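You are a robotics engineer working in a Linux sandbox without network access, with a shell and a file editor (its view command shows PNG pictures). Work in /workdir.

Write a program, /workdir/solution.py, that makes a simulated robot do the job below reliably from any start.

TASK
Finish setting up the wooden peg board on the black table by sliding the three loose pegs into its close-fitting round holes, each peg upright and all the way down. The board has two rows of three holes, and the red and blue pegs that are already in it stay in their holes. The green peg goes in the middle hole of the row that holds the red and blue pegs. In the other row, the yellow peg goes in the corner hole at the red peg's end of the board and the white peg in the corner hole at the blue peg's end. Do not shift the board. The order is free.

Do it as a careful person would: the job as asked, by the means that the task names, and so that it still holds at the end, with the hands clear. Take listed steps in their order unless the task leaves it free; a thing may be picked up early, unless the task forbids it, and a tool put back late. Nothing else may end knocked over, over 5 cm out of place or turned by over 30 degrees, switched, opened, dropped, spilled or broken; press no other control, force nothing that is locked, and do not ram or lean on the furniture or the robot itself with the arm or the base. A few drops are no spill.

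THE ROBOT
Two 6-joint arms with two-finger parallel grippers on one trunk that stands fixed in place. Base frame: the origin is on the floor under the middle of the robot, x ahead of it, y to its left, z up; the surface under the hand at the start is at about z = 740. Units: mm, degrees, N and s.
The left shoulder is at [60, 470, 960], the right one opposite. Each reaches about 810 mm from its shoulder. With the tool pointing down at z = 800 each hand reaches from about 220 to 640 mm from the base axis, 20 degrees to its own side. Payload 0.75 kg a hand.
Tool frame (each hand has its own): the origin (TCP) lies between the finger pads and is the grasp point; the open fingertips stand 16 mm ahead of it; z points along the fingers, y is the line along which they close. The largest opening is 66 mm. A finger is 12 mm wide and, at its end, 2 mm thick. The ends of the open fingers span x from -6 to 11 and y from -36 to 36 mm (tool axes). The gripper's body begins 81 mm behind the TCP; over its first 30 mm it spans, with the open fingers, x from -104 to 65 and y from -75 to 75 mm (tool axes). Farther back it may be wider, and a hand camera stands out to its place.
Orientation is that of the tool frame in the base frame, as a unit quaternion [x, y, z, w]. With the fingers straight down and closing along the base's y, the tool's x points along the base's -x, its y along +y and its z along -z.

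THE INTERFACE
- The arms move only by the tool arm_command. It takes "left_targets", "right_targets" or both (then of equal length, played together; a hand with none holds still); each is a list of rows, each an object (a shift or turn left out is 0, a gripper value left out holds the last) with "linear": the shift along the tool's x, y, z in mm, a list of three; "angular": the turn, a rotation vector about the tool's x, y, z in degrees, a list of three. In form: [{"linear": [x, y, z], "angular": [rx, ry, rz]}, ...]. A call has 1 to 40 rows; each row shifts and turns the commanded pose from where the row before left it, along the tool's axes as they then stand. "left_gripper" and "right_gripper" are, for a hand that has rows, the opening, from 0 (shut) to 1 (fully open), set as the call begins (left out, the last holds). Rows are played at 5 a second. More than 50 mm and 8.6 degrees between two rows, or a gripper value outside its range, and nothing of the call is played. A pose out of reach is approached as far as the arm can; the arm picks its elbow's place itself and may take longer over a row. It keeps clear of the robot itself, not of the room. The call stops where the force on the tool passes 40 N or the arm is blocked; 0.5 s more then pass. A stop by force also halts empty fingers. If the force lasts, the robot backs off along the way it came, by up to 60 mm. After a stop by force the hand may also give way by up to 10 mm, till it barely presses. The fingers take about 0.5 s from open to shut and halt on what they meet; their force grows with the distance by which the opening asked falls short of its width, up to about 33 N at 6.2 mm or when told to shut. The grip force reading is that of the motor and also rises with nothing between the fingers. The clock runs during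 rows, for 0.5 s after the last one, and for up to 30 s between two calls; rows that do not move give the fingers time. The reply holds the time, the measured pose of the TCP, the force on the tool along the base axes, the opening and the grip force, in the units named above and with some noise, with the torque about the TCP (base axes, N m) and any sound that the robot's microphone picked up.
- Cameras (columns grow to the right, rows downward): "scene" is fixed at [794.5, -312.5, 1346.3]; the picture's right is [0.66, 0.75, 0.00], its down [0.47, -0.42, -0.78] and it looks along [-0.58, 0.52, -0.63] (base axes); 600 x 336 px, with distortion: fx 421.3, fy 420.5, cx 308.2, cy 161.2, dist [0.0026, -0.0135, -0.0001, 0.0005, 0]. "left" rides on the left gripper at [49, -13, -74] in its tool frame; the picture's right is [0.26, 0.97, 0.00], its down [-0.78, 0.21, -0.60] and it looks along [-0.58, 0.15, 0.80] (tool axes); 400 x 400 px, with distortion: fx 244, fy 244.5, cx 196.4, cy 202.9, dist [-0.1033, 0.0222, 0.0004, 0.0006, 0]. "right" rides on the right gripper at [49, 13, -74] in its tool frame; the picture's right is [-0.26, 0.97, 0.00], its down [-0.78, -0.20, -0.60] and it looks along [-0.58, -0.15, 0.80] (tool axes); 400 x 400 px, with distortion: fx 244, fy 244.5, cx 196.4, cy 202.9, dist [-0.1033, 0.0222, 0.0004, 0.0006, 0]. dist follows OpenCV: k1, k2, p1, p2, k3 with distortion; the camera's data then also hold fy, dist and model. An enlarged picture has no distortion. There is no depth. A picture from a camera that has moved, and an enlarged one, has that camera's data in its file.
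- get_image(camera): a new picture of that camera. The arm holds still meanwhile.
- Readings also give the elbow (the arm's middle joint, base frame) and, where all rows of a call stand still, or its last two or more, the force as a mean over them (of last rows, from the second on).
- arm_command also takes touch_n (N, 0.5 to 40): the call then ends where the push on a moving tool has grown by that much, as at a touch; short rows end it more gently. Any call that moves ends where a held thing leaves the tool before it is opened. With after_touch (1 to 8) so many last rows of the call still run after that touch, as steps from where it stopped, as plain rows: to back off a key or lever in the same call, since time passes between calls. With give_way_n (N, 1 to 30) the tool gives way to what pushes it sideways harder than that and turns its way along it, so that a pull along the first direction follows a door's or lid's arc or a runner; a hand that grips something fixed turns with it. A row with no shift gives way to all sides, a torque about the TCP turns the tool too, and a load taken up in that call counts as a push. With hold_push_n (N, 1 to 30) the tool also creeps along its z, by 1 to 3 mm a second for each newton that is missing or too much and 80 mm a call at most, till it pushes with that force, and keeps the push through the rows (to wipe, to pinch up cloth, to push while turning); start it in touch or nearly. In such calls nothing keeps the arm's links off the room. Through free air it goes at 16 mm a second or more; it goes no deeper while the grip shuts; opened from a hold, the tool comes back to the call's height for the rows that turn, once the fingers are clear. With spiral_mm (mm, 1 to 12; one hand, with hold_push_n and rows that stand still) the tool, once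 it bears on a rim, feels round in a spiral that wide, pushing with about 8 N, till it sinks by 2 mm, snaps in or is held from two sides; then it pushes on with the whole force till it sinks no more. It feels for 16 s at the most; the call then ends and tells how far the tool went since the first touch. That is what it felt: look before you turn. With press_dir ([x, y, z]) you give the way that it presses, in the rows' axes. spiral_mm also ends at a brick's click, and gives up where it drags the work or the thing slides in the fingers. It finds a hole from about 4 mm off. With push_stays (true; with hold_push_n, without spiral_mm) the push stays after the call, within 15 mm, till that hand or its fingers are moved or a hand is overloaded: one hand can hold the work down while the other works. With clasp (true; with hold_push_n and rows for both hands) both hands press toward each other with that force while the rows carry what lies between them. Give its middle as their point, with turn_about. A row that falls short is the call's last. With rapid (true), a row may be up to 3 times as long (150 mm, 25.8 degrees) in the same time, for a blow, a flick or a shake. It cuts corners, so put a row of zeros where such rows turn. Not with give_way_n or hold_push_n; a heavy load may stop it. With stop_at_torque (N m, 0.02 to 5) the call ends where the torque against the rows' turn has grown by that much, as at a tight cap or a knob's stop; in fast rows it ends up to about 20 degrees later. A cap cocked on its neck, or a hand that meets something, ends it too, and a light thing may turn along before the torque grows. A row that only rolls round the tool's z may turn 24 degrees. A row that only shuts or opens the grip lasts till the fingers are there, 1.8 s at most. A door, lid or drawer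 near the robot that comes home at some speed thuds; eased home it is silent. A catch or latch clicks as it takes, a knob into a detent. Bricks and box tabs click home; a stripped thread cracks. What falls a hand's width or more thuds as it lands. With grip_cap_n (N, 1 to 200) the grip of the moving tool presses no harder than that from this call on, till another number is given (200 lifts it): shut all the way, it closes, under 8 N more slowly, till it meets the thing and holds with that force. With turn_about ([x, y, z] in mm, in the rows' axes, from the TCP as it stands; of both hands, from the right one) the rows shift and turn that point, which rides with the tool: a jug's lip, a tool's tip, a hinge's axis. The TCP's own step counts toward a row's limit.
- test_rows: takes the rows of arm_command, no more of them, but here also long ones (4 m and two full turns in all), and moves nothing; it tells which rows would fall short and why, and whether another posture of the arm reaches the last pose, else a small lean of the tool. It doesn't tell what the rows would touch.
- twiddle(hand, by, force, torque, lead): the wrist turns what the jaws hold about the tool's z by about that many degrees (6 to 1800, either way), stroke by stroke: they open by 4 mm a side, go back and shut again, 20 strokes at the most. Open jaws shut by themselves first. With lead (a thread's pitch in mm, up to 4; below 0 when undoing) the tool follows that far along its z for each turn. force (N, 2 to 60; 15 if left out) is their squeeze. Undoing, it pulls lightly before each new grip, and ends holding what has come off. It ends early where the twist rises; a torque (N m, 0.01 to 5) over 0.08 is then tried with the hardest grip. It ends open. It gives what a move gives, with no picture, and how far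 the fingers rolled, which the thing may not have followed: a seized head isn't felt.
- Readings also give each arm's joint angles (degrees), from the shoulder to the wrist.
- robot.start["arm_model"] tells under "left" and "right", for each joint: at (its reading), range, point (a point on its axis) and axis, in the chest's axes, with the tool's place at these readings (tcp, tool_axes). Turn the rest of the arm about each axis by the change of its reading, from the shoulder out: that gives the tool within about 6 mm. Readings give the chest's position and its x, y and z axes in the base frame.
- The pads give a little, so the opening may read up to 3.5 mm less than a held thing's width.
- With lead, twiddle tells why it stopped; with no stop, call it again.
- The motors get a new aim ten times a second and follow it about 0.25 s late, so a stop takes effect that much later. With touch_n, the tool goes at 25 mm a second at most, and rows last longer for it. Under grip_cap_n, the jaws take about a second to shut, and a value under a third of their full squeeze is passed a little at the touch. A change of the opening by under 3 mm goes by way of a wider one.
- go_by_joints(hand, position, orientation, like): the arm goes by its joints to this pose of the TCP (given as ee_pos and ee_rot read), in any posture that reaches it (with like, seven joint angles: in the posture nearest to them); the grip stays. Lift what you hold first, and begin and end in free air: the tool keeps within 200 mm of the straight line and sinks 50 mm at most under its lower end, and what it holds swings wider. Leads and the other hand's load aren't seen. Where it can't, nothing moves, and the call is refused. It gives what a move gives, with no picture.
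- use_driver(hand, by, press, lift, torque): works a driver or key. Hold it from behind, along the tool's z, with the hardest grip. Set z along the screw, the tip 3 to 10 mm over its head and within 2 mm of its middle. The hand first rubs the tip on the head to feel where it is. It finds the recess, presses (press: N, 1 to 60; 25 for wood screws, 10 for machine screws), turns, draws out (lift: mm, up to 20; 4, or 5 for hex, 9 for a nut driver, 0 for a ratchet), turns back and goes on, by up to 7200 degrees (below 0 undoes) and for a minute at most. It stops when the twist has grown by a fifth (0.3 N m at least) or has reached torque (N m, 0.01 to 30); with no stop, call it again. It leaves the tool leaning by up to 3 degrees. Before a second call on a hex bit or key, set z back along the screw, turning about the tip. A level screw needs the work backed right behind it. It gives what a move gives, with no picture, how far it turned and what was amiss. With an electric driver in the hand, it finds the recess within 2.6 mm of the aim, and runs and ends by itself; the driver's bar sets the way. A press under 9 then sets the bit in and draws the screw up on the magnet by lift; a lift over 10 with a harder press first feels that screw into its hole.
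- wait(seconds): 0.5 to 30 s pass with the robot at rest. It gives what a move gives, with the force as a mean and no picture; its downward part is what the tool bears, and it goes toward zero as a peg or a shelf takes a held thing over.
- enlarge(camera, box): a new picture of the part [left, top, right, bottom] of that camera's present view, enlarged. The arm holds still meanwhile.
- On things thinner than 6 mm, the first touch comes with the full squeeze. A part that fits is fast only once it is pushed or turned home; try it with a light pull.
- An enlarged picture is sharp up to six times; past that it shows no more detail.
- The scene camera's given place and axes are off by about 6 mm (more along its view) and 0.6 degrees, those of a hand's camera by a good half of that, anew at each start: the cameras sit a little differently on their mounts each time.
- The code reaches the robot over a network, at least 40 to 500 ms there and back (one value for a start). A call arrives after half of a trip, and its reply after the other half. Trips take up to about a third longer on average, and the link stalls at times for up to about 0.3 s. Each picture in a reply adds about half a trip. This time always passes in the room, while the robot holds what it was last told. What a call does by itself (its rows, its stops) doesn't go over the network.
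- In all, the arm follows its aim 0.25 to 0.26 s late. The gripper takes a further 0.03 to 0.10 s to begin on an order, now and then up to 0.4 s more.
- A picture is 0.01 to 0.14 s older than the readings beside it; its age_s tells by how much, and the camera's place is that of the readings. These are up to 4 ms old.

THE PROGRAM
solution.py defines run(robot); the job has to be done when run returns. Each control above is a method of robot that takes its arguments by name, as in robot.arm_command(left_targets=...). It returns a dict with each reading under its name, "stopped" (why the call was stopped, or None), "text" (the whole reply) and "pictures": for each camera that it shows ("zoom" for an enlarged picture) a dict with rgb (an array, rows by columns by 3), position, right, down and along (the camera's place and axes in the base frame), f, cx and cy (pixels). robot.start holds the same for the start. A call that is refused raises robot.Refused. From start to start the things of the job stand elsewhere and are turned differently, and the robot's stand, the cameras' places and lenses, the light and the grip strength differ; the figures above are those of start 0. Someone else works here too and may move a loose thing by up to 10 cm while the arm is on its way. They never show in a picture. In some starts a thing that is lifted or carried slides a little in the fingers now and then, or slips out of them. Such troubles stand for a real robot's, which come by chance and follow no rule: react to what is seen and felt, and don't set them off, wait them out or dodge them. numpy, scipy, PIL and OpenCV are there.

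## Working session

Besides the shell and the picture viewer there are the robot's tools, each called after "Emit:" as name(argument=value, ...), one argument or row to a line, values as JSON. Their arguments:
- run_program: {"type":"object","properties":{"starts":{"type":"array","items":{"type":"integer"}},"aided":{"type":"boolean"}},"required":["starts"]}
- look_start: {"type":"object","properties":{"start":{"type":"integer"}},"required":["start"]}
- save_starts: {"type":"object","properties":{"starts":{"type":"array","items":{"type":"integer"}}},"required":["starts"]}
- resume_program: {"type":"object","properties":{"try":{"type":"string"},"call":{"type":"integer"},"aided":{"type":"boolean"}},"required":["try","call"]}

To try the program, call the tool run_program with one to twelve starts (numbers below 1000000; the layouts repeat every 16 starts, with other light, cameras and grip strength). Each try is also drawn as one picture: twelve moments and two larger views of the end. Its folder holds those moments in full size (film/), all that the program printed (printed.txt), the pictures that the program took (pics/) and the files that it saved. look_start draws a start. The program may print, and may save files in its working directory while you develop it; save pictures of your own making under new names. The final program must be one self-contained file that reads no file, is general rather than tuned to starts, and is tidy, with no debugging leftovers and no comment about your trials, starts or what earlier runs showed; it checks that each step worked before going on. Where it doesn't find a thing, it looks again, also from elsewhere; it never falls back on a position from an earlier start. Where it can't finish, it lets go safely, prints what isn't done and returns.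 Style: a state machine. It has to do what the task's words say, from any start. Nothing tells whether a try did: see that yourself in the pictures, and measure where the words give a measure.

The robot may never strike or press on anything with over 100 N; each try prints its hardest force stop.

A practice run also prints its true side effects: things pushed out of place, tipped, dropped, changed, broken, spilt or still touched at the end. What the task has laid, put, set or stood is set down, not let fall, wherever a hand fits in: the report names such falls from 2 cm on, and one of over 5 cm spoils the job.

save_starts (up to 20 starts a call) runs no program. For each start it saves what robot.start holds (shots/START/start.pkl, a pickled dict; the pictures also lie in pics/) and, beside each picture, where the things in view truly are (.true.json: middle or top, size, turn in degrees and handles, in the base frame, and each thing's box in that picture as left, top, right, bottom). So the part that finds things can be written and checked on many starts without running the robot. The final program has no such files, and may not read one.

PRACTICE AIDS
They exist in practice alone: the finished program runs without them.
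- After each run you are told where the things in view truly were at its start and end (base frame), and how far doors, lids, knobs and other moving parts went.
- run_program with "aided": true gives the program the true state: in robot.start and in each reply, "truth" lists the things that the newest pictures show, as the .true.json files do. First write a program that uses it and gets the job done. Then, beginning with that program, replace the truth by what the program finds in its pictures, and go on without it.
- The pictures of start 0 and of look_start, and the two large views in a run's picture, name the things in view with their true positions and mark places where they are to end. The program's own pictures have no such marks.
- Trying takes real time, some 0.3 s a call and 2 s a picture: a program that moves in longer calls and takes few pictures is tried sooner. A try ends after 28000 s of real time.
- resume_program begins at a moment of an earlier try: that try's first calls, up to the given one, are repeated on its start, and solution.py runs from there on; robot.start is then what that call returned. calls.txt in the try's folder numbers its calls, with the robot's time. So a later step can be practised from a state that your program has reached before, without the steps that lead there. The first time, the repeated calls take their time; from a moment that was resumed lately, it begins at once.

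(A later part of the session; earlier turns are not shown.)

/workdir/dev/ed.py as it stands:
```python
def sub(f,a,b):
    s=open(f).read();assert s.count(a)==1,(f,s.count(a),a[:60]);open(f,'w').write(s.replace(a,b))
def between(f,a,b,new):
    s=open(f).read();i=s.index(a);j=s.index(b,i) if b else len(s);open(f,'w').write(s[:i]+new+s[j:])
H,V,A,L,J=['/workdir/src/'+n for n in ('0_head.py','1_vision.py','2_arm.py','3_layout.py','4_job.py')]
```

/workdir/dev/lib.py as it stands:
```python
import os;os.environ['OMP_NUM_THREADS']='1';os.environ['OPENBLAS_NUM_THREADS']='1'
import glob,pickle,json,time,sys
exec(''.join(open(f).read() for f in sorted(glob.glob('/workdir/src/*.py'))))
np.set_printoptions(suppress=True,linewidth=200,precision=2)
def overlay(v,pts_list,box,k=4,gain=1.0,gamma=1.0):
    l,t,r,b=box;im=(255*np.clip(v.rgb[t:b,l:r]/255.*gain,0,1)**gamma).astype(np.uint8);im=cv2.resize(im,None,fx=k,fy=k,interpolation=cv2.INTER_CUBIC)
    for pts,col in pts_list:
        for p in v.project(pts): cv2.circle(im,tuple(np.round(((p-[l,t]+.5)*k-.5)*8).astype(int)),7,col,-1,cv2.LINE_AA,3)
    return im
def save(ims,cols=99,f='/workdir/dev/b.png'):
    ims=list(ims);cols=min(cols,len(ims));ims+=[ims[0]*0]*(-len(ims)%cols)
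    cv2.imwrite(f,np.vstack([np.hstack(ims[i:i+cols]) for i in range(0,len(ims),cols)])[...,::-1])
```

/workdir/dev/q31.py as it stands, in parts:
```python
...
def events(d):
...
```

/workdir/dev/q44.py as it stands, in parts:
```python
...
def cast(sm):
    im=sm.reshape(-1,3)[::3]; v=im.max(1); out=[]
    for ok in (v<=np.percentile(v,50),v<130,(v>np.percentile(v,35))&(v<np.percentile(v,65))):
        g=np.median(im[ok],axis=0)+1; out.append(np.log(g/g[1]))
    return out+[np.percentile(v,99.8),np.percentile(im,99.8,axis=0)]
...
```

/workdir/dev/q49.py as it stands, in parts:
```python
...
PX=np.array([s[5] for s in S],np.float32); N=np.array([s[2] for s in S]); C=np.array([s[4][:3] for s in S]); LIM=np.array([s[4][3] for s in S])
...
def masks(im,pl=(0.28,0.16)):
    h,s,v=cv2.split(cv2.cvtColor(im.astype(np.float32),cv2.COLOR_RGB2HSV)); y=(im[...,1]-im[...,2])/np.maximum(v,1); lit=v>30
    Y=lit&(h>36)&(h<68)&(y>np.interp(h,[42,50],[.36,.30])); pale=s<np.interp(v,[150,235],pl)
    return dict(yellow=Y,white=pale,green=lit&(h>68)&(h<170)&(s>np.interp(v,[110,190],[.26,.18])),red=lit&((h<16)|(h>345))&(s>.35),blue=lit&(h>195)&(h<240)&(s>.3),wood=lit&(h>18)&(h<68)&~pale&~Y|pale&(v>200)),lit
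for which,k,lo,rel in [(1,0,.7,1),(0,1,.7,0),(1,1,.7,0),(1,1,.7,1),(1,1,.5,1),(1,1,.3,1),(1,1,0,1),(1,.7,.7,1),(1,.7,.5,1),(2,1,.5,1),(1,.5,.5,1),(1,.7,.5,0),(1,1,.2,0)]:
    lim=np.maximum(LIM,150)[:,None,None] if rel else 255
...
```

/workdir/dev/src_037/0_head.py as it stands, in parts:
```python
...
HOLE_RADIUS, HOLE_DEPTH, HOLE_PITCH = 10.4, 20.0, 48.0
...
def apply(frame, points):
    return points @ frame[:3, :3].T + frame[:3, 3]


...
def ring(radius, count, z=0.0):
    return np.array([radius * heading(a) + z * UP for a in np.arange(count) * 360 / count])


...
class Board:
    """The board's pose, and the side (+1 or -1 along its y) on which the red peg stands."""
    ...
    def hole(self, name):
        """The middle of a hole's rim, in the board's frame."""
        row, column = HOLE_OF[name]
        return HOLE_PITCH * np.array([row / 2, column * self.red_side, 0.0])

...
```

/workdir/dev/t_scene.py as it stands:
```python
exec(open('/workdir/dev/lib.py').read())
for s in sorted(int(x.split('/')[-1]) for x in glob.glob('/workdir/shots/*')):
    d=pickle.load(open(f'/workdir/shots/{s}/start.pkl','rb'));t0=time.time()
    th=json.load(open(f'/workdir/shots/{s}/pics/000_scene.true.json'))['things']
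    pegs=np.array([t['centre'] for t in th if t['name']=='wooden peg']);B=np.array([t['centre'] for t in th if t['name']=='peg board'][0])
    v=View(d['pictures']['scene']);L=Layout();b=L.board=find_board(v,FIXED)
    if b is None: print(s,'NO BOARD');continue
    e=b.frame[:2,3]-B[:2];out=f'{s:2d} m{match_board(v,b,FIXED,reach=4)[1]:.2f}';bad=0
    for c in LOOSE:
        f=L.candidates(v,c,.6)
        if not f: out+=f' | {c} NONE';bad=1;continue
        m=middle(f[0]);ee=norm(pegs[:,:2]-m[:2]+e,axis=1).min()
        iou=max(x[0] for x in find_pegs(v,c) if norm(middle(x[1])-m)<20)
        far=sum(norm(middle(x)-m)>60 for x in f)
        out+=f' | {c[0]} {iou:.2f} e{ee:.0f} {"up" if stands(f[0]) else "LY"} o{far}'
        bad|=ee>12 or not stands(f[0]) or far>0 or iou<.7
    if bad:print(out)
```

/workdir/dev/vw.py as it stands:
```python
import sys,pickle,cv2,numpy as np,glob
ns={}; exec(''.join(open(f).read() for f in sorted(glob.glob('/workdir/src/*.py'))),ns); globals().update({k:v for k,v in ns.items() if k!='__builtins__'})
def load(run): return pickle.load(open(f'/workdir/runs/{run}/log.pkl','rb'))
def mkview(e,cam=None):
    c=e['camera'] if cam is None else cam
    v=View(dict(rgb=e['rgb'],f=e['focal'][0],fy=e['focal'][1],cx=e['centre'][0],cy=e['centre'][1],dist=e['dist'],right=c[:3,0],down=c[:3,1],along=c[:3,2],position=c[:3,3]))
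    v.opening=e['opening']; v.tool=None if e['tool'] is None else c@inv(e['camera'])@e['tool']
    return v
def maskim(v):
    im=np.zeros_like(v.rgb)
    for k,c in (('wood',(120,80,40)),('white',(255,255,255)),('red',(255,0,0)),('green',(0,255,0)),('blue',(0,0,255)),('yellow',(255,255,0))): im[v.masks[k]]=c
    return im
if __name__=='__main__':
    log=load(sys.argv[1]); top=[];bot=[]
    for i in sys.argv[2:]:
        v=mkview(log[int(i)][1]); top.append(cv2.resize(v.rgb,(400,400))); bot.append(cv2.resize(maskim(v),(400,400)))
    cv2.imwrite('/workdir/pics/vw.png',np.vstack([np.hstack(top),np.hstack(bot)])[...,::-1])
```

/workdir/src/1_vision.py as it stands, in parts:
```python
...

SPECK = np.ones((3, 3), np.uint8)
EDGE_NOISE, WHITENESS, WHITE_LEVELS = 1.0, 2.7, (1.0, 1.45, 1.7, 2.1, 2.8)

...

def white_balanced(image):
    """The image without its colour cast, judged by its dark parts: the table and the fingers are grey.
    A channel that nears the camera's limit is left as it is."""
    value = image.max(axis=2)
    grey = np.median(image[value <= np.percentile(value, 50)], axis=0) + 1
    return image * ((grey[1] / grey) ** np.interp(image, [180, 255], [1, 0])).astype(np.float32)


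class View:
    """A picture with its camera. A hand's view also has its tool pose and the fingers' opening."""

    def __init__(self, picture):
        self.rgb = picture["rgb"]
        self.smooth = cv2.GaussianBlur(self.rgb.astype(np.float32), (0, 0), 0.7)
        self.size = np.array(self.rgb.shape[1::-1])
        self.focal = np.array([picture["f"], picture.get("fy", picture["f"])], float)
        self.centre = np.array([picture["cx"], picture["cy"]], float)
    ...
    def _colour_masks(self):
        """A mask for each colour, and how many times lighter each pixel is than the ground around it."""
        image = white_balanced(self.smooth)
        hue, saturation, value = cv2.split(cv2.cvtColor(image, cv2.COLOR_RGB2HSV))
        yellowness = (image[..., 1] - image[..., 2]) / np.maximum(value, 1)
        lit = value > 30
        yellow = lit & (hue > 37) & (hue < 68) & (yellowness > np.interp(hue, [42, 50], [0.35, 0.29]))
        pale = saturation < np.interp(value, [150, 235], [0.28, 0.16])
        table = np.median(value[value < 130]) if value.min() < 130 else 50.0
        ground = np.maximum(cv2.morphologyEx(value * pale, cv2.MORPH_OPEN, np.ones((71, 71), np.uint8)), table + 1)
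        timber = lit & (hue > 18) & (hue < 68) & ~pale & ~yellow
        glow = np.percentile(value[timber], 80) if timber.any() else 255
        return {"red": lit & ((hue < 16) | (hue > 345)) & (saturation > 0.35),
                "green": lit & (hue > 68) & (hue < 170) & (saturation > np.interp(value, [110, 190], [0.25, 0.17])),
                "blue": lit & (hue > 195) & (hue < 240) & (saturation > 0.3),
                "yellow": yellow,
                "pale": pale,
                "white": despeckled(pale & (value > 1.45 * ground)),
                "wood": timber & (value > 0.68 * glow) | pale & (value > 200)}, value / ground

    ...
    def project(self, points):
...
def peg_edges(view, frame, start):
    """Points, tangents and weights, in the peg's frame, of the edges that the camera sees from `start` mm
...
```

```bash
cd /workdir && python3 - <<'E'
s=open('dev/q44.py').read()
s=s.replace("out.append(np.log(g/g[1]))","out.append(g)")
open('dev/q44.py','w').write(s)
s=open('dev/q49.py').read()
s=s[:s.index("for which,k")]+'''
for which,off,lo,rel,pl in [(1,14,.7,0,(.28,.16)),(1,14,.7,0,(.24,.15)),(1,14,.7,1,(.24,.15)),(1,14,.5,1,(.24,.15)),(1,25,.7,0,(.24,.15)),(1,25,.7,1,(.24,.15)),(1,25,.8,0,(.24,.15)),(2,14,.7,0,(.24,.15)),(2,14,.7,1,(.24,.15)),(2,14,.8,0,(.24,.15)),(0,14,.7,0,(.24,.15)),(0,25,.7,0,(.24,.15)),(2,14,.7,0,(.21,.14)),(2,14,.7,0,(.27,.14))]:
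    lim=np.maximum(LIM,150)[:,None,None] if rel else 255
    g=C[:,which]+off; c=np.log(g/g[:,1:2])
    w=np.clip((1-PX/lim)/(1-lo),0,1); im=np.maximum((PX+off)*np.exp(-c[:,None]*w)-off,0)
    M,lit=masks(im,pl); out=f'{which} o{off} lo{lo} rel{rel} {pl}'
    for n in M:
        r=(M[n]&lit)[N==n].sum(1)/np.maximum(lit[N==n].sum(1),1); out+=f' | {n[:2]} '+' '.join('%2.0f'%(100*x) for x in np.percentile(r,[0.3,2,10]))
    out+=' | g>y %.0f'%(100*np.percentile(M['yellow'][N=='green'].mean(1),99))+' y>g %.0f'%(100*np.percentile(M['green'][N=='yellow'].mean(1),99.5))+' wo>y %.0f'%(100*np.max(M['yellow'][N=='wood'].mean(1)))
    print(out)
'''
open('dev/q49.py','w').write(s)
E
python3 dev/q44.py | tail -3; python3 dev/q49.py
```

```text
4382 81
limit [118. 218. 241. 255.]
1 o14 lo0.7 rel0 (0.28, 0.16) | ye 81 92 96 | wh 72 89 95 | gr 81 86 92 | re 63 72 86 | bl  4 44 70 | wo 41 77 97 | g>y 10 y>g 0 wo>y 5
1 o14 lo0.7 rel0 (0.24, 0.15) | ye 81 92 96 | wh 63 81 92 | gr 81 86 92 | re 63 72 86 | bl  4 44 70 | wo 67 91 100 | g>y 10 y>g 0 wo>y 5
1 o14 lo0.7 rel1 (0.24, 0.15) | ye 81 89 96 | wh 63 81 92 | gr 81 86 92 | re 63 72 86 | bl  4 44 70 | wo 76 93 100 | g>y 10 y>g 0 wo>y 5
1 o14 lo0.5 rel1 (0.24, 0.15) | ye 75 84 95 | wh 49 62 85 | gr 81 86 92 | re 64 73 87 | bl  4 40 70 | wo 87 97 100 | g>y 10 y>g 0 wo>y 5
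1 o25 lo0.7 rel0 (0.24, 0.15) | ye 80 91 95 | wh 59 73 91 | gr 80 86 92 | re 63 73 86 | bl  5 43 69 | wo 86 96 100 | g>y 10 y>g 0 wo>y 5
1 o25 lo0.7 rel1 (0.24, 0.15) | ye 80 87 95 | wh 59 73 91 | gr 80 86 92 | re 63 73 86 | bl  5 43 69 | wo 88 97 100 | g>y 10 y>g 0 wo>y 5
1 o25 lo0.8 rel0 (0.24, 0.15) | ye 82 92 96 | wh 67 83 91 | gr 80 86 92 | re 62 73 86 | bl  5 45 70 | wo 73 95 100 | g>y 10 y>g 0 wo>y 5
2 o14 lo0.7 rel0 (0.24, 0.15) | ye 78 85 97 | wh 62 78 91 | gr 80 83 91 | re 62 73 87 | bl  0 16 68 | wo 92 99 100 | g>y 11 y>g 0 wo>y 5
2 o14 lo0.7 rel1 (0.24, 0.15) | ye 76 85 97 | wh 62 78 91 | gr 80 83 91 | re 62 73 87 | bl  0 16 68 | wo 93 99 100 | g>y 11 y>g 0 wo>y 5
2 o14 lo0.8 rel0 (0.24, 0.15) | ye 82 88 97 | wh 71 83 92 | gr 80 83 91 | re 62 73 86 | bl  0 16 68 | wo 90 97 100 | g>y 11 y>g 0 wo>y 5
0 o14 lo0.7 rel0 (0.24, 0.15) | ye 83 94 97 | wh 76 86 93 | gr 83 89 94 | re 61 71 84 | bl 10 56 71 | wo 79 94 100 | g>y 8 y>g 0 wo>y 5
0 o25 lo0.7 rel0 (0.24, 0.15) | ye 81 93 97 | wh 70 81 91 | gr 82 88 94 | re 62 72 85 | bl  8 52 70 | wo 91 97 100 | g>y 8 y>g 0 wo>y 5
2 o14 lo0.7 rel0 (0.21, 0.14) | ye 78 85 97 | wh 51 65 85 | gr 80 83 91 | re 62 73 87 | bl  0 16 68 | wo 94 99 100 | g>y 11 y>g 0 wo>y 5
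2 o14 lo0.7 rel0 (0.27, 0.14) | ye 78 85 97 | wh 62 77 92 | gr 80 83 91 | re 62 73 87 | bl  0 16 68 | wo 85 97 100 | g>y 11 y>g 0 wo>y 5
```

```bash
cd /workdir && python3 - <<'E'
exec(open('dev/ed.py').read())
between(V,'def white_balanced','class View:','''def white_balanced(image):
    """The image without its colour cast, judged by its darker half: the table and the fingers are grey.
    A channel that nears the camera's limit is left as it is."""
    value = image.max(axis=2)
    grey = np.median(image[value <= np.median(value)], axis=0) + BLACK_OFFSET
    gain = (grey[1] / grey) ** np.interp(image, [180, 255], [1, 0])
    return np.maximum((image + BLACK_OFFSET) * gain - BLACK_OFFSET, 0).astype(np.float32)


''')
sub(V,"SPECK = np.ones((3, 3), np.uint8)\n","SPECK, BLACK_OFFSET = np.ones((3, 3), np.uint8), 22.0\n")
sub(V,"(hue > 37) & (hue < 68) & (yellowness > np.interp(hue, [42, 50], [0.35, 0.29]))","(hue > 36) & (hue < 68) & (yellowness > np.interp(hue, [42, 50], [0.36, 0.3]))")
sub(V,"[0.28, 0.16])","[0.25, 0.15])")
sub(V,"[0.25, 0.17]))","[0.26, 0.18]))")
sub(V,"table = np.median(value[value < 130]) if value.min() < 130 else 50.0","table = np.median(value[value < 130]) + 1 if value.min() < 130 else 50.0")
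sub(V,"np.uint8)), table + 1)","np.uint8)), table)")
sub(V,"pale & (value > 200)}","pale & (value > min(4 * table, 200))}")
E
export OMP_NUM_THREADS=1 OPENBLAS_NUM_THREADS=1
time (python3 dev/q47.py /workdir/src 0 0 > /tmp/a.txt & (python3 dev/q47.py /workdir/src 0.15 -0.12 3 > /tmp/b.txt;  python3 dev/q47.py /workdir/src -0.15 0.12 3 >> /tmp/b.txt; python3 dev/q47.py /workdir/dev/src_037 0.15 -0.12 3 | head -4 >> /tmp/b.txt); wait); cat /tmp/a.txt /tmp/b.txt
```

```text
/workdir/src ['0', '0']
 colouring {'green': [0.65, 0.82, 0.94, 0.96], 'white': [0.57, 0.72, 0.91, 0.96], 'yellow': [0.62, 0.8, 0.92, 0.96]}
 cand {'green': [0.92, 0.94, 0.95, 0.97], 'yellow': [0.79, 0.92, 0.93, 0.95], 'white': [0.83, 0.89, 0.92, 0.95]}
 match [0.79 0.8  0.82 0.84] find 325 325 bad 1
  hole start902892 v220 +{('white', 'white')} -
/workdir/src ['0.15', '-0.12']
 colouring {'green': [0.54, 0.71, 0.88, 0.96], 'white': [0.04, 0.1, 0.31, 0.69], 'yellow': [0.61, 0.76, 0.82, 0.95]}
 cand {'yellow': [0.78, 0.79, 0.85, 0.94], 'green': [0.92, 0.93, 0.95, 0.96], 'white': [0.38, 0.44, 0.59, 0.68]}
 match [0.81 0.81 0.83 0.85] find 105 105 bad 15
  col start472539 v171 white enter 0.33
  col start961033 v159 white enter 0.31
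  col start300000 v199 white insert 0.16
  col start91731 v133 white lift 0.08
  col start219993 v181 white align 0.32
  col start128874 v192 white insert 0.12
  col start33342 v199 white enter 0.17
  col start5 v196 white carry 0.04
  col start111 v144 white align 0.27
  col start110 v174 white align 0.10
  col start109 v147 white carry 0.33
  col start108 v152 white enter 0.31
  col start106 v215 white lift 0.33
  col start103 v141 white carry 0.18
  col start101 v139 white carry 0.22
/workdir/src ['-0.15', '0.12']
 colouring {'green': [0.69, 0.83, 0.92, 0.96], 'white': [0.76, 0.87, 0.92, 0.96], 'yellow': [0.71, 0.85, 0.93, 0.96]}
 cand {'yellow': [0.76, 0.83, 0.92, 0.94], 'green': [0.92, 0.93, 0.95, 0.96], 'white': [0.91, 0.92, 0.93, 0.96]}
 match [0.74 0.8  0.82 0.84] find 105 105 bad 1
  hole start520516 v14 +{('white', 'yellow')} -
/workdir/dev/src_037 ['0.15', '-0.12']
 colouring {'green': [0.45, 0.56, 0.71, 0.96], 'white': [0.0, 0.0, 0.0, 0.14], 'yellow': [0.0, 0.0, 0.0, 0.29]}
 cand {'yellow': [0.0, 0.0, 0.0, 0.54], 'green': [0.92, 0.92, 0.93, 0.96], 'white': [0.0, 0.0, 0.0, 0.0]}
 match [0.3  0.36 0.5  0.76] find 81 105 bad 156
real	3m20.144s
user	6m12.454s
sys	0m21.064s
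```

```bash
cd /workdir && python3 - <<'E'
exec(open('dev/ed.py').read())
sub(V,"np.uint8), 22.0","np.uint8), 18.0")
sub(V,"np.interp(value, [150, 235], [0.25, 0.15])","np.interp(value, [100, 150, 235], [0.32, 0.25, 0.15])")
E
export OMP_NUM_THREADS=1 OPENBLAS_NUM_THREADS=1
time (python3 dev/q47.py /workdir/src 0 0 > /tmp/a.txt & (python3 dev/q47.py /workdir/src 0.08 -0.06 2 > /tmp/b.txt;  python3 dev/t_scene.py >> /tmp/b.txt); wait); cat /tmp/a.txt /tmp/b.txt
```

```text
/workdir/src ['0', '0']
 colouring {'green': [0.65, 0.82, 0.94, 0.96], 'white': [0.57, 0.79, 0.92, 0.96], 'yellow': [0.61, 0.8, 0.92, 0.96]}
 cand {'green': [0.92, 0.94, 0.95, 0.97], 'yellow': [0.79, 0.92, 0.93, 0.94], 'white': [0.85, 0.9, 0.92, 0.95]}
 match [0.79 0.8  0.82 0.84] find 325 325 bad 1
  hole start902892 v220 +{('white', 'white')} -
/workdir/src ['0.08', '-0.06']
 colouring {'green': [0.6, 0.77, 0.92, 0.96], 'white': [0.55, 0.76, 0.85, 0.96], 'yellow': [0.75, 0.77, 0.88, 0.95]}
 cand {'green': [0.92, 0.94, 0.95, 0.97], 'yellow': [0.78, 0.9, 0.93, 0.94], 'white': [0.66, 0.77, 0.92, 0.96]}
 match [0.8  0.81 0.82 0.84] find 166 166 bad 0
  
 0 m0.88 | g 0.95 e2 up o0 | w 0.92 e2 up o2 | y 0.89 e7 up o0
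19 m0.85 | g 0.68 e11 up o0 | w 0.81 e11 up o5 | y 0.93 e2 up o0
24 m0.89 | g 0.95 e6 up o0 | w 0.79 e16 up o0 | y 0.92 e1 up o0
29 m0.89 | g 0.93 e2 up o0 | w 0.95 e2 up o1 | y 0.92 e1 up o0
32 m0.87 | g 0.93 e2 up o0 | w 0.91 e4 up o3 | y 0.74 e3 up o0
201 m0.89 | g 0.94 e2 up o0 | w 0.74 e13 up o0 | y 0.87 e1 up o0
208 m0.88 | g 0.94 e1 up o0 | w 0.91 e2 up o5 | y 0.87 e0 up o0
213 m0.88 | g 0.88 e3 up o0 | w 0.89 e2 up o4 | y 0.85 e6 up o0
221 m0.89 | g 0.98 e6 up o0 | w 0.94 e12 up o0 | y 0.87 e2 up o0
249 m0.89 | g 0.96 e7 up o0 | w 0.84 e16 up o0 | y 0.91 e2 up o0
251 m0.87 | g 0.94 e3 up o0 | w 0.93 e2 up o4 | y 0.89 e6 up o0
258 m0.88 | g 0.92 e6 up o0 | w 0.89 e8 up o4 | y 0.93 e1 up o0
real	5m56.627s
user	9m1.248s
sys	0m14.980s
```

```bash
cd /workdir && head -5 dev/lib.py && export OMP_NUM_THREADS=1 OPENBLAS_NUM_THREADS=1 && sed "s#exec(open('/workdir/dev/lib.py').read())#exec(open('/workdir/dev/lib.py').read().replace('/workdir/src/','/workdir/dev/src_037/'))#" dev/t_scene.py > /tmp/t_old.py && python3 /tmp/t_old.py
```

```text
import os;os.environ['OMP_NUM_THREADS']='1';os.environ['OPENBLAS_NUM_THREADS']='1'
import glob,pickle,json,time,sys
exec(''.join(open(f).read() for f in sorted(glob.glob('/workdir/src/*.py'))))
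np.set_printoptions(suppress=True,linewidth=200,precision=2)
def overlay(v,pts_list,box,k=4,gain=1.0,gamma=1.0):
 0 m0.88 | g 0.96 e2 up o0 | w 0.92 e1 up o2 | y 0.90 e5 up o0
19 m0.85 | g 0.69 e11 up o0 | w 0.81 e11 up o5 | y 0.93 e2 up o0
24 m0.88 | g 0.97 e6 up o0 | w 0.80 e12 up o0 | y 0.92 e1 up o0
29 m0.88 | g 0.93 e2 up o0 | w 0.96 e2 up o2 | y 0.94 e1 up o0
32 m0.88 | g 0.87 e3 up o0 | w 0.90 e3 up o1 | y 0.81 e2 up o0
201 m0.89 | g 0.94 e2 up o0 | w 0.74 e13 up o0 | y 0.87 e1 up o0
208 m0.88 | g 0.91 e1 up o0 | w 0.91 e2 up o6 | y 0.85 e1 up o0
213 m0.87 | g 0.85 e3 up o0 | w 0.92 e2 up o4 | y 0.84 e6 up o0
249 m0.88 | g 0.96 e7 up o0 | w 0.80 e16 up o0 | y 0.89 e2 up o0
251 m0.87 | g 0.91 e3 up o0 | w 0.93 e1 up o6 | y 0.91 e3 up o0
258 m0.88 | g 0.92 e6 up o0 | w 0.89 e8 up o4 | y 0.86 e2 up o0
```

```bash
cd /workdir && cat dev/q31.py; python3 dev/q31.py 036 037 | cut -c1-230 | head -50
```

```text
import glob,pickle,sys,numpy as np
np.set_printoptions(suppress=True,precision=1,linewidth=200,floatmode='fixed')
ns={}; exec(open('dev/solution_final1.py').read(),ns); globals().update({k:v for k,v in ns.items() if k!='__builtins__'})
def events(d):
    log=pickle.load(open(d+'/log.pkl','rb'))
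    views={}
    for k,e in log:
        if k=='fit_peg' and e['state'] in('align','enter','insert','lift','carry'):
            v=views.setdefault(e['view'],dict(state=e['state'],t=e['t'],cam=e['camera'],id=e['view']))
            if 'peg' not in v or e['res'][1]>v['ag']: v.update(peg=e['res'][0],ag=e['res'][1],col=e['args'][0])
        if k=='fit_board' and e['view'] in views:
            v=views[e['view']]
            if 'board' not in v or e['res'][1]>v['bag']: v.update(board=Board(*e['res'][0][1:]),bag=e['res'][1])
    out=[]
    for v in views.values():
        if 'board' not in v: continue
        B=v['board'].frame; m=v['board'].mouth(v['col']); up=B[:3,2]
        los=m-v['cam'][:3,3]; u=unit(los-up*(los@up)); R=np.array([u,np.cross(up,u),up])
        v['rel']=R@(v['peg'][:3,3]-m); v['tilt']=np.degrees(R@v['peg'][:3,2])[:2]; v['los']=R@unit(los)
        out.append(v)
    return out
if __name__=='__main__':
  for d in sorted(sum([glob.glob(f'runs/{r}_start*') for r in sys.argv[1:]],[])):
    try: ev=events(d)
    except FileNotFoundError: continue
    for i,v in enumerate(ev):
        if v['state']=='enter' and (i+1==len(ev) or ev[i+1]['state']!='insert'):
            print(d[5:],v['col'][:2],'v%d'%v['id'],'before',ev[i-1]['rel'],'rim',v['rel'],'tilt',v['tilt'],'los',v['los'])
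036_start440645 wh v149 before [1.2 0.1 7.5] rim [-1.9 -0.6  1.2] tilt [ 1.0 -0.0] los [ 0.5 -0.0 -0.9]
036_start819367 wh v234 before [1.5 1.3 7.0] rim [-2.5 -0.5  0.6] tilt [5.4 1.5] los [ 0.5  0.0 -0.9]
037_start613536 gr v81 before [ 1.3  0.1 10.3] rim [-3.2  1.6  0.7] tilt [ 5.8 -1.5] los [ 0.6  0.0 -0.8]
037_start613536 wh v188 before [1.5 1.3 8.2] rim [-0.7  0.7 -0.2] tilt [ 2.3 -0.3] los [ 0.5 -0.0 -0.8]
037_start613536 wh v217 before [1.4 0.9 7.7] rim [-1.8  0.6  1.3] tilt [-1.1 -0.1] los [ 0.6  0.0 -0.8]
037_start727430 ye v315 before [ 3.6 -1.2  7.7] rim [-0.1  1.8 -1.6] tilt [ 0.3 -0.5] los [ 0.5  0.0 -0.9]
037_start851957 ye v286 before [3.5 0.4 8.5] rim [-1.6  0.6  1.5] tilt [1.2 0.3] los [ 0.5 -0.0 -0.9]
037_start851957 ye v328 before [3.4 0.3 6.9] rim [-1.8  0.5  2.0] tilt [ 1.8 -0.1] los [ 0.5  0.0 -0.9]
037_start851957 ye v370 before [ 5.1 -0.3  8.3] rim [ 2.3  0.7 -1.7] tilt [-4.5  0.9] los [ 0.5  0.0 -0.8]
037_start851957 ye v441 before [ 3.8 -0.0  6.5] rim [ -3.2   1.1 -11.9] tilt [ 0.1 -1.1] los [ 0.5 -0.0 -0.8]
```

```bash
cd /workdir && awk '/yellow/{f=1} f' runs/037_start851957/trace.txt | grep -n "" | sed -n '/align yellow/,$p' | grep -v "fit_peg\|find_board" | cut -c1-190 | head -120
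```

```text
182:[198] align yellow left tcp [303.1 118.7 829.7] w 17.5 grip [10.2 -0.1 50. ] 12.2
183:[201]       ~ travel want [ 6.4 -1.4 -5.2] err [-0.8 -0.3  0.8] [ 0.  -0.1 -0.2] b -0.1 0.1 -0.4 -0.0 -0.1 -0.0 tr 0.93 F10
184:[204]       ~ trim want [1.1 0.3 0. ] err [0.9 1.6 0.5]  b -0.1 0.1 -0.4 0.1 -0.1 -0.0 tr 0.93 F7
185:[207]       ~ trim want [-0.7 -1.6  0. ] err [ 0.7 -0.8  0.1]  b -0.1 0.1 -0.4 -0.1 0.0 -0.0 tr 0.93 F6
186:[210]       ~ trim want [-0.7  0.8  0. ] err [ 0.   0.5 -0.1]  b -0.1 0.1 -0.4 0.0 0.0 -0.0 tr 0.93 F1
189:[210]     fit_board v277 [326.7  66.  765.7] n[ 0.2 -0.2] yaw -2.4 ag 0.98
190:[210] enter yellow left tcp [306.1 113.1 825.8] w 18.2 grip [10.2 -0.1 50.3] 12.5
191:[210]     foot-mouth [ 1.9 -2.5  8.5] tilt [-0.1  0.2]
192:[214]       ~ slide want [ -6.6   0.1 -15.5] err [1.3 0.5 1.9]  b -0.1 0.1 -0.4 0.0 0.0 -0.0 tr 0.96 F2
193:[215]       ~ slide want [-0.9  0.  -1.9] err [ 0.4 -1.1  0.1]  b -0.1 0.1 -0.4 0.0 0.0 -0.0 tr 0.97 F2
196:[215]     fit_board v286 [327.   65.4 764.6] n[-0.2  0.3] yaw -2.5 ag 0.98
197:[215] lift yellow left tcp [303.4 116.1 812.2] w 18.8 grip [ 7.9 -0.5 44.2] 11.5
198:[219]       ~ slide want [ 0.   0.  16.7] err [-0.6  0.  -1.9]  b -0.1 0.0 -0.4 0.0 0.1 -0.0 tr 1.03 F4
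201:[219]     fit_board v293 [326.7  65.9 767.7] n[ 0.2 -0.1] yaw -2.4 ag 0.97
202:[219] decide yellow left tcp [303.  116.9 825.2] w 18.8 grip [ 7.3 -0.1 44.5] 10.9
203:[219] carry yellow left tcp [303.  116.9 825.2] w 18.8 grip [ 7.3 -0.1 44.5] 10.9
204:[219] align yellow left tcp [303.  116.9 825.2] w 18.8 grip [ 7.3 -0.1 44.5] 10.9
205:[222]       ~ travel want [ 5.1  0.4 -6.6] err [ 0.3  1.1 -0.8] [-0.5  0.2  0.5] b -0.1 -0.1 -0.3 0.1 -0.1 -0.0 tr 0.98 F5
206:[225]       ~ trim want [-0.6 -1.1  0. ] err [-0.1 -0.9 -0. ]  b -0.1 -0.1 -0.3 0.1 -0.1 -0.0 tr 0.98 F4
207:[228]       ~ trim want [0.  0.9 0. ] err [-0.4  0.5  0.2]  b -0.1 -0.1 -0.3 0.2 -0.1 -0.0 tr 0.98 F4
208:[231]       ~ trim want [ 0.4 -0.5  0. ] err [0.3 0.8 0.2]  b -0.1 -0.1 -0.3 0.2 -0.0 -0.0 tr 0.98 F11
209:[234]       ~ trim want [-0.2 -0.8  0. ] err [-0.5 -1.2 -0.2]  b -0.1 -0.1 -0.3 -0.0 0.0 -0.0 tr 0.98 F6
210:[237]       ~ trim want [0.4 1.2 0. ] err [-0.6  0.9  0.1]  b -0.1 -0.1 -0.3 0.1 -0.2 -0.0 tr 0.98 F5
211:[240]       ~ trim want [ 0.6 -0.9  0. ] err [ 1.7 -0.1  0.7]  b -0.1 -0.1 -0.3 0.1 -0.0 -0.0 tr 0.98 F5
212:[243]       ~ trim want [-1.4  0.1  0. ] err [-0.1 -0.9 -0.1]  b -0.1 -0.1 -0.3 0.1 0.0 -0.0 tr 0.98 F4
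215:[243]     fit_board v314 [326.7  65.7 766.3] n[-0.1 -0.1] yaw -2.5 ag 0.96
216:[247]       ~ trim want [-0.3  0.8  0. ] err [-0.4  0.1 -0.1]  b -0.1 -0.1 -0.3 0.2 0.0 -0.0 tr 0.98 F3
219:[247]     fit_board v321 [326.4  65.9 765.6] n[ 0. -0.] yaw -2.4 ag 0.95
220:[247] enter yellow left tcp [305.8 113.2 818.6] w 18.8 grip [ 7.2 -0.1 44.9] 11.4
221:[247]     foot-mouth [ 2.2 -2.5  7.2] tilt [ 0.4 -0.6]
222:[250]       ~ slide want [ -6.    0.1 -14.2] err [ 0.1 -0.8  0.9]  b -0.1 -0.1 -0.3 0.2 0.0 -0.0 tr 0.99 F1
225:[250]     fit_board v328 [326.7  65.4 763.9] n[-0.1  0.3] yaw -2.4 ag 0.97
226:[250] lift yellow left tcp [302.7 116.6 807.7] w 18.8 grip [ 5.2 -0.4 39.3] 10.5
227:[253]       ~ slide want [ 0.   0.  15.9] err [-0.7 -0.1 -1.4]  b -0.1 -0.2 -0.3 0.1 0.0 -0.0 tr 1.02 F8
230:[253]     fit_board v335 [326.4  65.9 768. ] n[ 0.1 -0.2] yaw -2.5 ag 0.96
231:[253] decide yellow left tcp [302.3 117.3 820. ] w 18.8 grip [ 4.7 -0.1 39.7] 10.2
232:[253] carry yellow left tcp [302.3 117.3 820. ] w 18.8 grip [ 4.7 -0.1 39.7] 10.2
233:[253] align yellow left tcp [302.3 117.3 820. ] w 18.8 grip [ 4.7 -0.1 39.7] 10.2
234:[256]       ~ travel want [ 5.9  0.7 -6.6] err [ 1.4 -0.9  2.1] [0.4 0.1 0.1] b -0.1 -0.0 -0.3 0.0 0.1 -0.0 tr 1.08 F3
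235:[259]       ~ trim want [-0.5  0.9  0. ] err [-0.3  0.5 -0.3]  b -0.1 -0.0 -0.3 -0.1 0.0 -0.0 tr 1.08 F6
236:[262]       ~ trim want [ 0.2 -0.5  0. ] err [-0.9  0.   0.1]  b -0.1 -0.0 -0.3 -0.1 -0.1 -0.0 tr 1.08 F2
237:[265]       ~ trim want [ 0.9 -0.   0. ] err [-0.3  0.4  0. ]  b -0.1 -0.0 -0.3 0.0 -0.1 -0.0 tr 1.08 F2
240:[265]     fit_board v348 [326.6  65.8 766.3] n[ 0.  -0.1] yaw -2.4 ag 0.95
241:[269]       ~ trim want [-0.6 -0.3  0. ] err [ 0.3 -0.6  0.4]  b -0.1 -0.0 -0.3 0.1 -0.1 -0.0 tr 1.08 F8
242:[272]       ~ trim want [-0.2  0.6  0. ] err [-0.1  1.   0.1]  b -0.1 -0.0 -0.3 0.0 -0.2 -0.0 tr 1.08 F2
243:[275]       ~ trim want [ 0.1 -1.   0. ] err [ 0.8 -2.   0. ]  b -0.1 -0.0 -0.3 -0.0 0.0 -0.0 tr 1.08 F7
244:[278]       ~ trim want [-0.8  2.   0. ] err [-0.7  0.8  0.2]  b -0.1 -0.0 -0.3 0.1 -0.2 -0.0 tr 1.08 F2
245:[281]       ~ trim want [ 0.7 -0.8  0. ] err [ 0.1 -0.3 -0.1]  b -0.1 -0.0 -0.3 0.1 -0.1 -0.0 tr 1.08 F2
248:[281]     fit_board v363 [326.6  65.6 765.7] n[ 0.1 -0.1] yaw -2.4 ag 0.95
249:[281] enter yellow left tcp [305.6 113.1 815.7] w 18.8 grip [ 4.7  0.  41.2] 10.3
250:[281]     foot-mouth [ 2.8 -3.6  8.3] tilt [-0.2  0.1]
251:[285]       ~ slide want [ -6.5   0.1 -15.3] err [ 0.5 -0.2  1. ]  b -0.1 0.0 -0.3 0.1 -0.1 -0.0 tr 1.10 F7
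254:[285]     fit_board v370 [326.9  65.4 764.6] n[-0.1  0.2] yaw -2.5 ag 0.93
255:[285] lift yellow left tcp [302.9 116.9 803. ] w 18.8 grip [ 1.1  0.2 39. ] 4.1
256:[288]       ~ slide want [ 0.   0.  19.7] err [ 0.8 -0.4 -0.1]  b -0.1 0.0 -0.3 -0.1 -0.0 -0.0 tr 1.10 F3
259:[288]     fit_board v377 [326.5  65.9 767.3] n[ 0.1 -0.1] yaw -2.5 ag 0.97
260:[288] decide yellow left tcp [302.7 116.5 821.1] w 18.8 grip [ 2.  -0.2 39.3] 5.5
261:[288] carry yellow left tcp [302.7 116.5 821.1] w 18.8 grip [ 2.  -0.2 39.3] 5.5
262:[288] align yellow left tcp [302.7 116.5 821.1] w 18.8 grip [ 2.  -0.2 39.3] 5.5
263:[292]       ~ travel want [ 1.6  0.7 -8.5] err [-0.5  1.8  0.3] [-0.1  0.  -0.1] b -0.0 0.0 -0.2 0.0 -0.1 -0.1 tr 1.10 F1
264:[295]       ~ trim want [ 0.6 -1.8  0. ] err [ 0.6 -1.   0.2]  b -0.0 0.0 -0.2 0.0 -0.0 -0.1 tr 1.10 F2
265:[298]       ~ trim want [-0.6  1.   0. ] err [ 0.1 -0.2 -0. ]  b -0.0 0.0 -0.2 -0.1 0.1 -0.1 tr 1.10 F3
268:[298]     fit_board v388 [326.6  65.7 765.9] n[ 0.  -0.1] yaw -2.4 ag 0.94
269:[298] enter yellow left tcp [305.6 112.8 813.3] w 18.8 grip [ 2.1 -0.3 38.7] 4.8
270:[298]     foot-mouth [ 2.1 -3.   8.6] tilt [-0.3  0.9]
271:[301]       ~ slide want [ -6.6   0.1 -15.6] err [ 0.9 -0.3  2. ]  b -0.0 0.2 -0.2 -0.1 0.1 -0.1 tr 1.17 F1
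272:[303]       ~ slide want [-0.9  0.  -2. ] err [-0.5 -0.3 -1.1]  b -0.0 0.1 -0.2 -0.1 0.1 -0.1 tr 1.12 F4
275:[303]     fit_board v397 [327.   65.7 764.3] n[-0.1  0.2] yaw -2.4 ag 0.99
276:[303] insert yellow left tcp [301.8 117.1 798.7] w 18.8 grip [-3.2  0.1 36.1] 6.0
277:[303]     foot-mouth [ 0.8 -1.3 -3.2] tilt [-6.   6.8]
278:[307]       ~ slide want [  3.7   0.7 -16.8] err [ 0.4 -0.3  3.4]  b -0.0 0.3 -0.2 -0.2 -0.1 -0.1 tr 1.22 F3
281:[307]     fit_board v404 [327.4  65.8 765.9] n[-0.1  0.1] yaw -2.5 ag 0.98
282:[310]       ~ slide want [  0.    0.7 -10. ] err [ 2.8 -0.5 10. ]  b -0.0 0.7 -0.2 -0.2 -0.4 -0.1 tr 1.42 F16
285:[310]     fit_board v411 [327.6  65.6 765.8] n[-0.  0.] yaw -2.6 ag 0.96
286:[313]       ~ slide want [-2.5  0.7 -7.5] err [ 3.4 -0.6  7.5]  b -0.0 1.2 -0.2 -0.2 -0.4 -0.1 tr 1.62 F18
289:[313]     fit_board v418 [327.9  65.2 765.9] n[-0. -0.] yaw -2.6 ag 0.93
290:[313] lift yellow left tcp [306.  112.  785.8] w 18.8 grip [-2.5  0.8 33. ] 3.4
291:[317]       ~ slide want [ 0.   0.  30.9] err [-0.5  3.2 -4.9]  b -0.0 0.9 -0.2 -0.0 -0.1 -0.1 tr 1.73 F9
294:[317]     fit_board v425 [328.5  66.2 767.9] n[ 0.2 -0.3] yaw -3.5 ag 0.95
295:[317] decide yellow left tcp [308.1 114.3 809.6] w 18.8 grip [ 3.4 -0.1 36.8] 7.5
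296:[317] carry yellow left tcp [308.1 114.3 809.6] w 18.8 grip [ 3.4 -0.1 36.8] 7.5
297:[317] align yellow left tcp [308.1 114.3 809.6] w 18.8 grip [ 3.4 -0.1 36.8] 7.5
298:[321]       ~ trim want [ 2.  -0.4  0. ] err [1.6 0.5 0.3]  b -0.0 0.9 -0.2 0.1 0.1 -0.1 tr 1.73 F3
299:[324]       ~ trim want [-1.5 -0.5  0. ] err [-0.   0.2 -0.4]  b -0.0 0.9 -0.2 0.2 0.1 -0.1 tr 1.73 F5
302:[324]     fit_board v434 [328.5  66.3 766.7] n[-0.1 -0. ] yaw -3.6 ag 0.95
303:[324] enter yellow left tcp [308.9 112.7 808.7] w 18.8 grip [ 3.5 -0.3 36.3] 6.6
304:[324]     foot-mouth [ 2.2 -2.9  6.2] tilt [-0.1 -0.7]
305:[327]       ~ slide want [ -5.6   0.1 -13.2] err [-2.4 -0.8 -9.4]  b -0.0 0.5 -0.2 0.2 0.1 -0.1 tr 1.53 F7
308:[327]     fit_board v441 [328.9  65.9 763.8] n[-0.1  0.3] yaw -3.5 ag 0.98
309:[327] lift yellow left tcp [304.6 117.6 788.6] w 18.8 grip [ 3.5 -0.3 36.3] 6.6
310:[331]       ~ slide want [ 0.   0.  31.9] err [ 0.9 -0.7  0.3]  b -0.0 0.5 -0.2 0.2 0.3 -0.1 tr 1.49 F3
313:[331]     fit_board v448 [328.4  66.4 767.2] n[ 0.2 -0.3] yaw -3.4 ag 0.99
314:[331] decide yellow left tcp [304.2 117.2 819.3] w 18.8 grip [-1.4 -0.4 29.5] 3.3
315:[331] carry yellow left tcp [304.2 117.2 819.3] w 18.8 grip [-1.4 -0.4 29.5] 3.3
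316:[337]       ~ travel want [-42.2  79.5  -6. ] err [-1.3 -1.2 -0.4] [ 0.  -0.3  0.1] b 0.0 0.5 -0.2 0.1 0.1 0.1 tr 1.49 F2
319:[337] set_down yellow left tcp [346.7 194.6 813.1] w 18.0 grip [-1.5 -0.2 29.8] 2.5
320:[341]       ~ travel want [  0.6   3.5 -28.2] err [-2.5 -1.5 -6.6] [-0.6 -0.7 -0.1] b -0.1 0.1 -0.2 0.0 0.1 0.1 tr 1.30 F8
321:[343]       ~ travel want [2.5 1.5 6.6] err [0.4 1.2 2.5] [-0.1  0.1 -0.2] b -0.0 0.3 -0.2 0.1 0.1 0.1 tr 1.23 F2
324:[346]       ~ slide want [  0.    0.  -17.2] err [-0.5 -0.2 -0.8]  b -0.0 0.2 -0.2 0.0 0.1 0.1 tr 1.20 F4
325:[346] release yellow left tcp [350.  197.6 769.4] w 18.4 grip [-1.6 -0.2 30.1] 2.3
326:[351]       ~ travel want [  0.    0.  110.5] err [-3.  -0.5 -0.4] [-0.1 -0.1 -0.5] b -0.0 0.3 -0.5 0.1 0.1 0.1 tr 1.14 F2
327:[351] inspect yellow left tcp [347.6 199.3 879.6] w 31.4 grip [-1.6 -0.2 30.1] 2.3
328:[356]       ~ travel want [  47.9 -103.    69.2] err [-0.   0.4 -1.4] [-0.2 -0.2  0. ] b 0.0 0.2 -0.3 0.0 -0.0 0.2 tr 1.08 F13
329:[356]     fit_board v475 [328.7  67.7 765.5] n[0.6 0.1] yaw -3.3 ag 0.99
337:[356] choose yellow left tcp [312.2  91.5 948.1] w 66.0 grip [-1.6 -0.2 30.1] 2.3
338:[356]     loose {'yellow': ([350.0, 198.0, 770.0], 'up')} ['green', 'white']
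339:[356] approach yellow left tcp [312.2  91.5 948.1] w 66.0 grip [ 9.1 -0.  48.4] 10.0
340:[364]       ~ travel want [-87.1  85.4 -46.3] err [ 1.3 -0.3 -1.5] [ 0.2  0.2 -0.4] b -0.0 0.1 -0.4 0.1 0.2 -0.1 tr 1.11 F7
342:[367]       ~ travel want [ 10.    1.8 -60.9] err [-2.   0.2 -2.6] [-0.4 -0.4  0.1] b 0.0 -0.0 -0.4 -0.0 0.1 0.1 tr 1.05 F6
344:[370]       ~ travel want [ 11.7   0.3 -48.2] err [ 2.4 -1.1  0.5] [0.2 0.1 0.2] b 0.0 -0.1 -0.2 -0.2 0.1 0.1 tr 1.03 F9
346:[370] grasp yellow left tcp [352.6 195.4 789.8] w 42.3 grip [ 9.1 -0.  48.4] 10.0
347:[374]       ~ trim want [-2.2  1.5  0. ] err [-0.5  0.4 -0.7]  b 0.0 -0.1 -0.2 -0.2 0.2 0.1 tr 1.03 F3
348:[376] lift yellow left tcp [351.7 198.4 789.2] w 17.7 grip [ 8.2 -0.2 47.9] 9.6
349:[379]       ~ slide want [ 0.   0.  43.4] err [-1.6 -0.1  0.5]  b 0.0 0.0 -0.2 -0.2 0.1 0.1 tr 0.98 F2
352:[379] decide yellow left tcp [349.9 200.2 833.1] w 17.7 grip [ 8.5 -0.1 48. ] 9.9
353:[379] carry yellow left tcp [349.9 200.2 833.1] w 17.7 grip [ 8.5 -0.1 48. ] 9.9
354:[383]       ~ travel want [ 25.9 -86.2  -0.4] err [-2.1  1.4 -0.6] [-0.3  0.1 -0.1] b 0.0 0.1 -0.4 -0.0 0.2 -0.1 tr 1.03 F7
357:[383]     fit_board v514 [329.4  66.9 767. ] n[-0.3  0. ] yaw -3.5 ag 0.98
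358:[383] align yellow left tcp [309.7 121.1 831.1] w 17.7 grip [ 8.4 -0.2 48.6] 10.5
359:[386]       ~ travel want [ 6.  -4.2 -8.3] err [0.1 0.7 1. ] [-0.   0.3  0.1] b -0.0 0.1 -0.4 0.2 -0.0 -0.2 tr 1.04 F3
```

```bash
cd /workdir && cat > dev/q50.py <<'E'
exec(open('/workdir/dev/q31.py').read().split("if __name__")[0])
for d in sys.argv[1:]:
    for v in events('runs/'+d):
        if v['state'] in('align','enter','insert'): print(v['id'],v['state'],v['col'],'rel',v['rel'],'tilt',v['tilt'],'ag %.2f %.2f'%(v['ag'],v['bag']))
E
python3 dev/q50.py 037_start851957 | grep yellow
```

```text
277 align yellow rel [3.5 0.4 8.5] tilt [-0.3  0.1] ag 0.79 0.98
286 enter yellow rel [-1.6  0.6  1.5] tilt [1.2 0.3] ag 0.76 0.98
314 align yellow rel [ 3.8 -1.0  7.2] tilt [0.5 0.2] ag 0.72 0.96
321 align yellow rel [3.4 0.3 6.9] tilt [ 0.6 -0.2] ag 0.77 0.95
328 enter yellow rel [-1.8  0.5  2.0] tilt [ 1.8 -0.1] ag 0.78 0.97
348 align yellow rel [5.3 0.1 7.6] tilt [-0.4  0.1] ag 0.87 0.95
363 align yellow rel [ 5.1 -0.3  8.3] tilt [-0.4 -0.0] ag 0.83 0.95
370 enter yellow rel [ 2.3  0.7 -1.7] tilt [-4.5  0.9] ag 0.81 0.93
388 align yellow rel [ 3.9 -0.3  8.4] tilt [-0.9  0.5] ag 0.78 0.94
397 enter yellow rel [ 1.6  0.4 -3.2] tilt [-9.1  1.6] ag 0.77 0.99
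404 insert yellow rel [ 5.4 -0.3 -9.7] tilt [-12.1   1.1] ag 0.47 0.98
411 insert yellow rel [  6.7  -0.3 -12.5] tilt [-8.7 -0.5] ag 0.55 0.96
418 insert yellow rel [  7.2  -1.0 -12.9] tilt [-8.4  0.2] ag 0.60 0.93
434 align yellow rel [ 3.8 -0.0  6.5] tilt [ 0.3 -0.6] ag 0.78 0.95
441 enter yellow rel [ -3.2   1.1 -11.9] tilt [ 0.1 -1.1] ag 0.44 0.98
529 align yellow rel [4.0 0.1 8.9] tilt [-0.0 -0.2] ag 0.75 0.99
536 enter yellow rel [ 0.3  0.2 -6.5] tilt [-1.9  0.6] ag 0.86 0.98
543 insert yellow rel [  0.2  -0.3 -18.3] tilt [1.9 0.1] ag 0.73 0.98
```

```bash
cd /workdir && cat > dev/q51.py <<'E'
exec(open('/workdir/dev/vw.py').read().split("if __name__")[0])
log=load(sys.argv[1]); ims=[]
for i in map(int,sys.argv[2:]):
    P=max((e for k,e in log if k=='fit_peg' and e['view']==i),key=lambda e:e['res'][1]); B=max((e for k,e in log if k=='fit_board' and e['view']==i),key=lambda e:e['res'][1])
    v=mkview(log[i][1],P['camera']); f=P['res'][0]; b=Board(*B['res'][0][1:]); c=P['args'][0]
    pts=v.project(apply(f,peg_edges(v,f,0)[0])); rim=v.project(apply(b.frame,b.hole(c)+ring(HOLE_RADIUS,40)))
    m=(pts.min(0)+pts.max(0))/2; x0,y0=np.clip((m-[65,80]).astype(int),0,None); k=4
    im=cv2.resize(v.rgb[y0:y0+160,x0:x0+130],None,fx=k,fy=k,interpolation=cv2.INTER_CUBIC)
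    for q,col in ((pts,(255,0,255)),(rim,(0,255,255))):
        for p in q: cv2.circle(im,tuple(((p-[x0,y0]+.5)*k-.5).round().astype(int).tolist()),1,col,-1)
    ims.append(cv2.copyMakeBorder(im,0,640-im.shape[0],0,520-im.shape[1],0))
cv2.imwrite('/workdir/pics/vw.png',np.hstack(ims)[...,::-1])
E
python3 dev/q51.py 037_start851957 277 286 441
```

```text
(no output)
```

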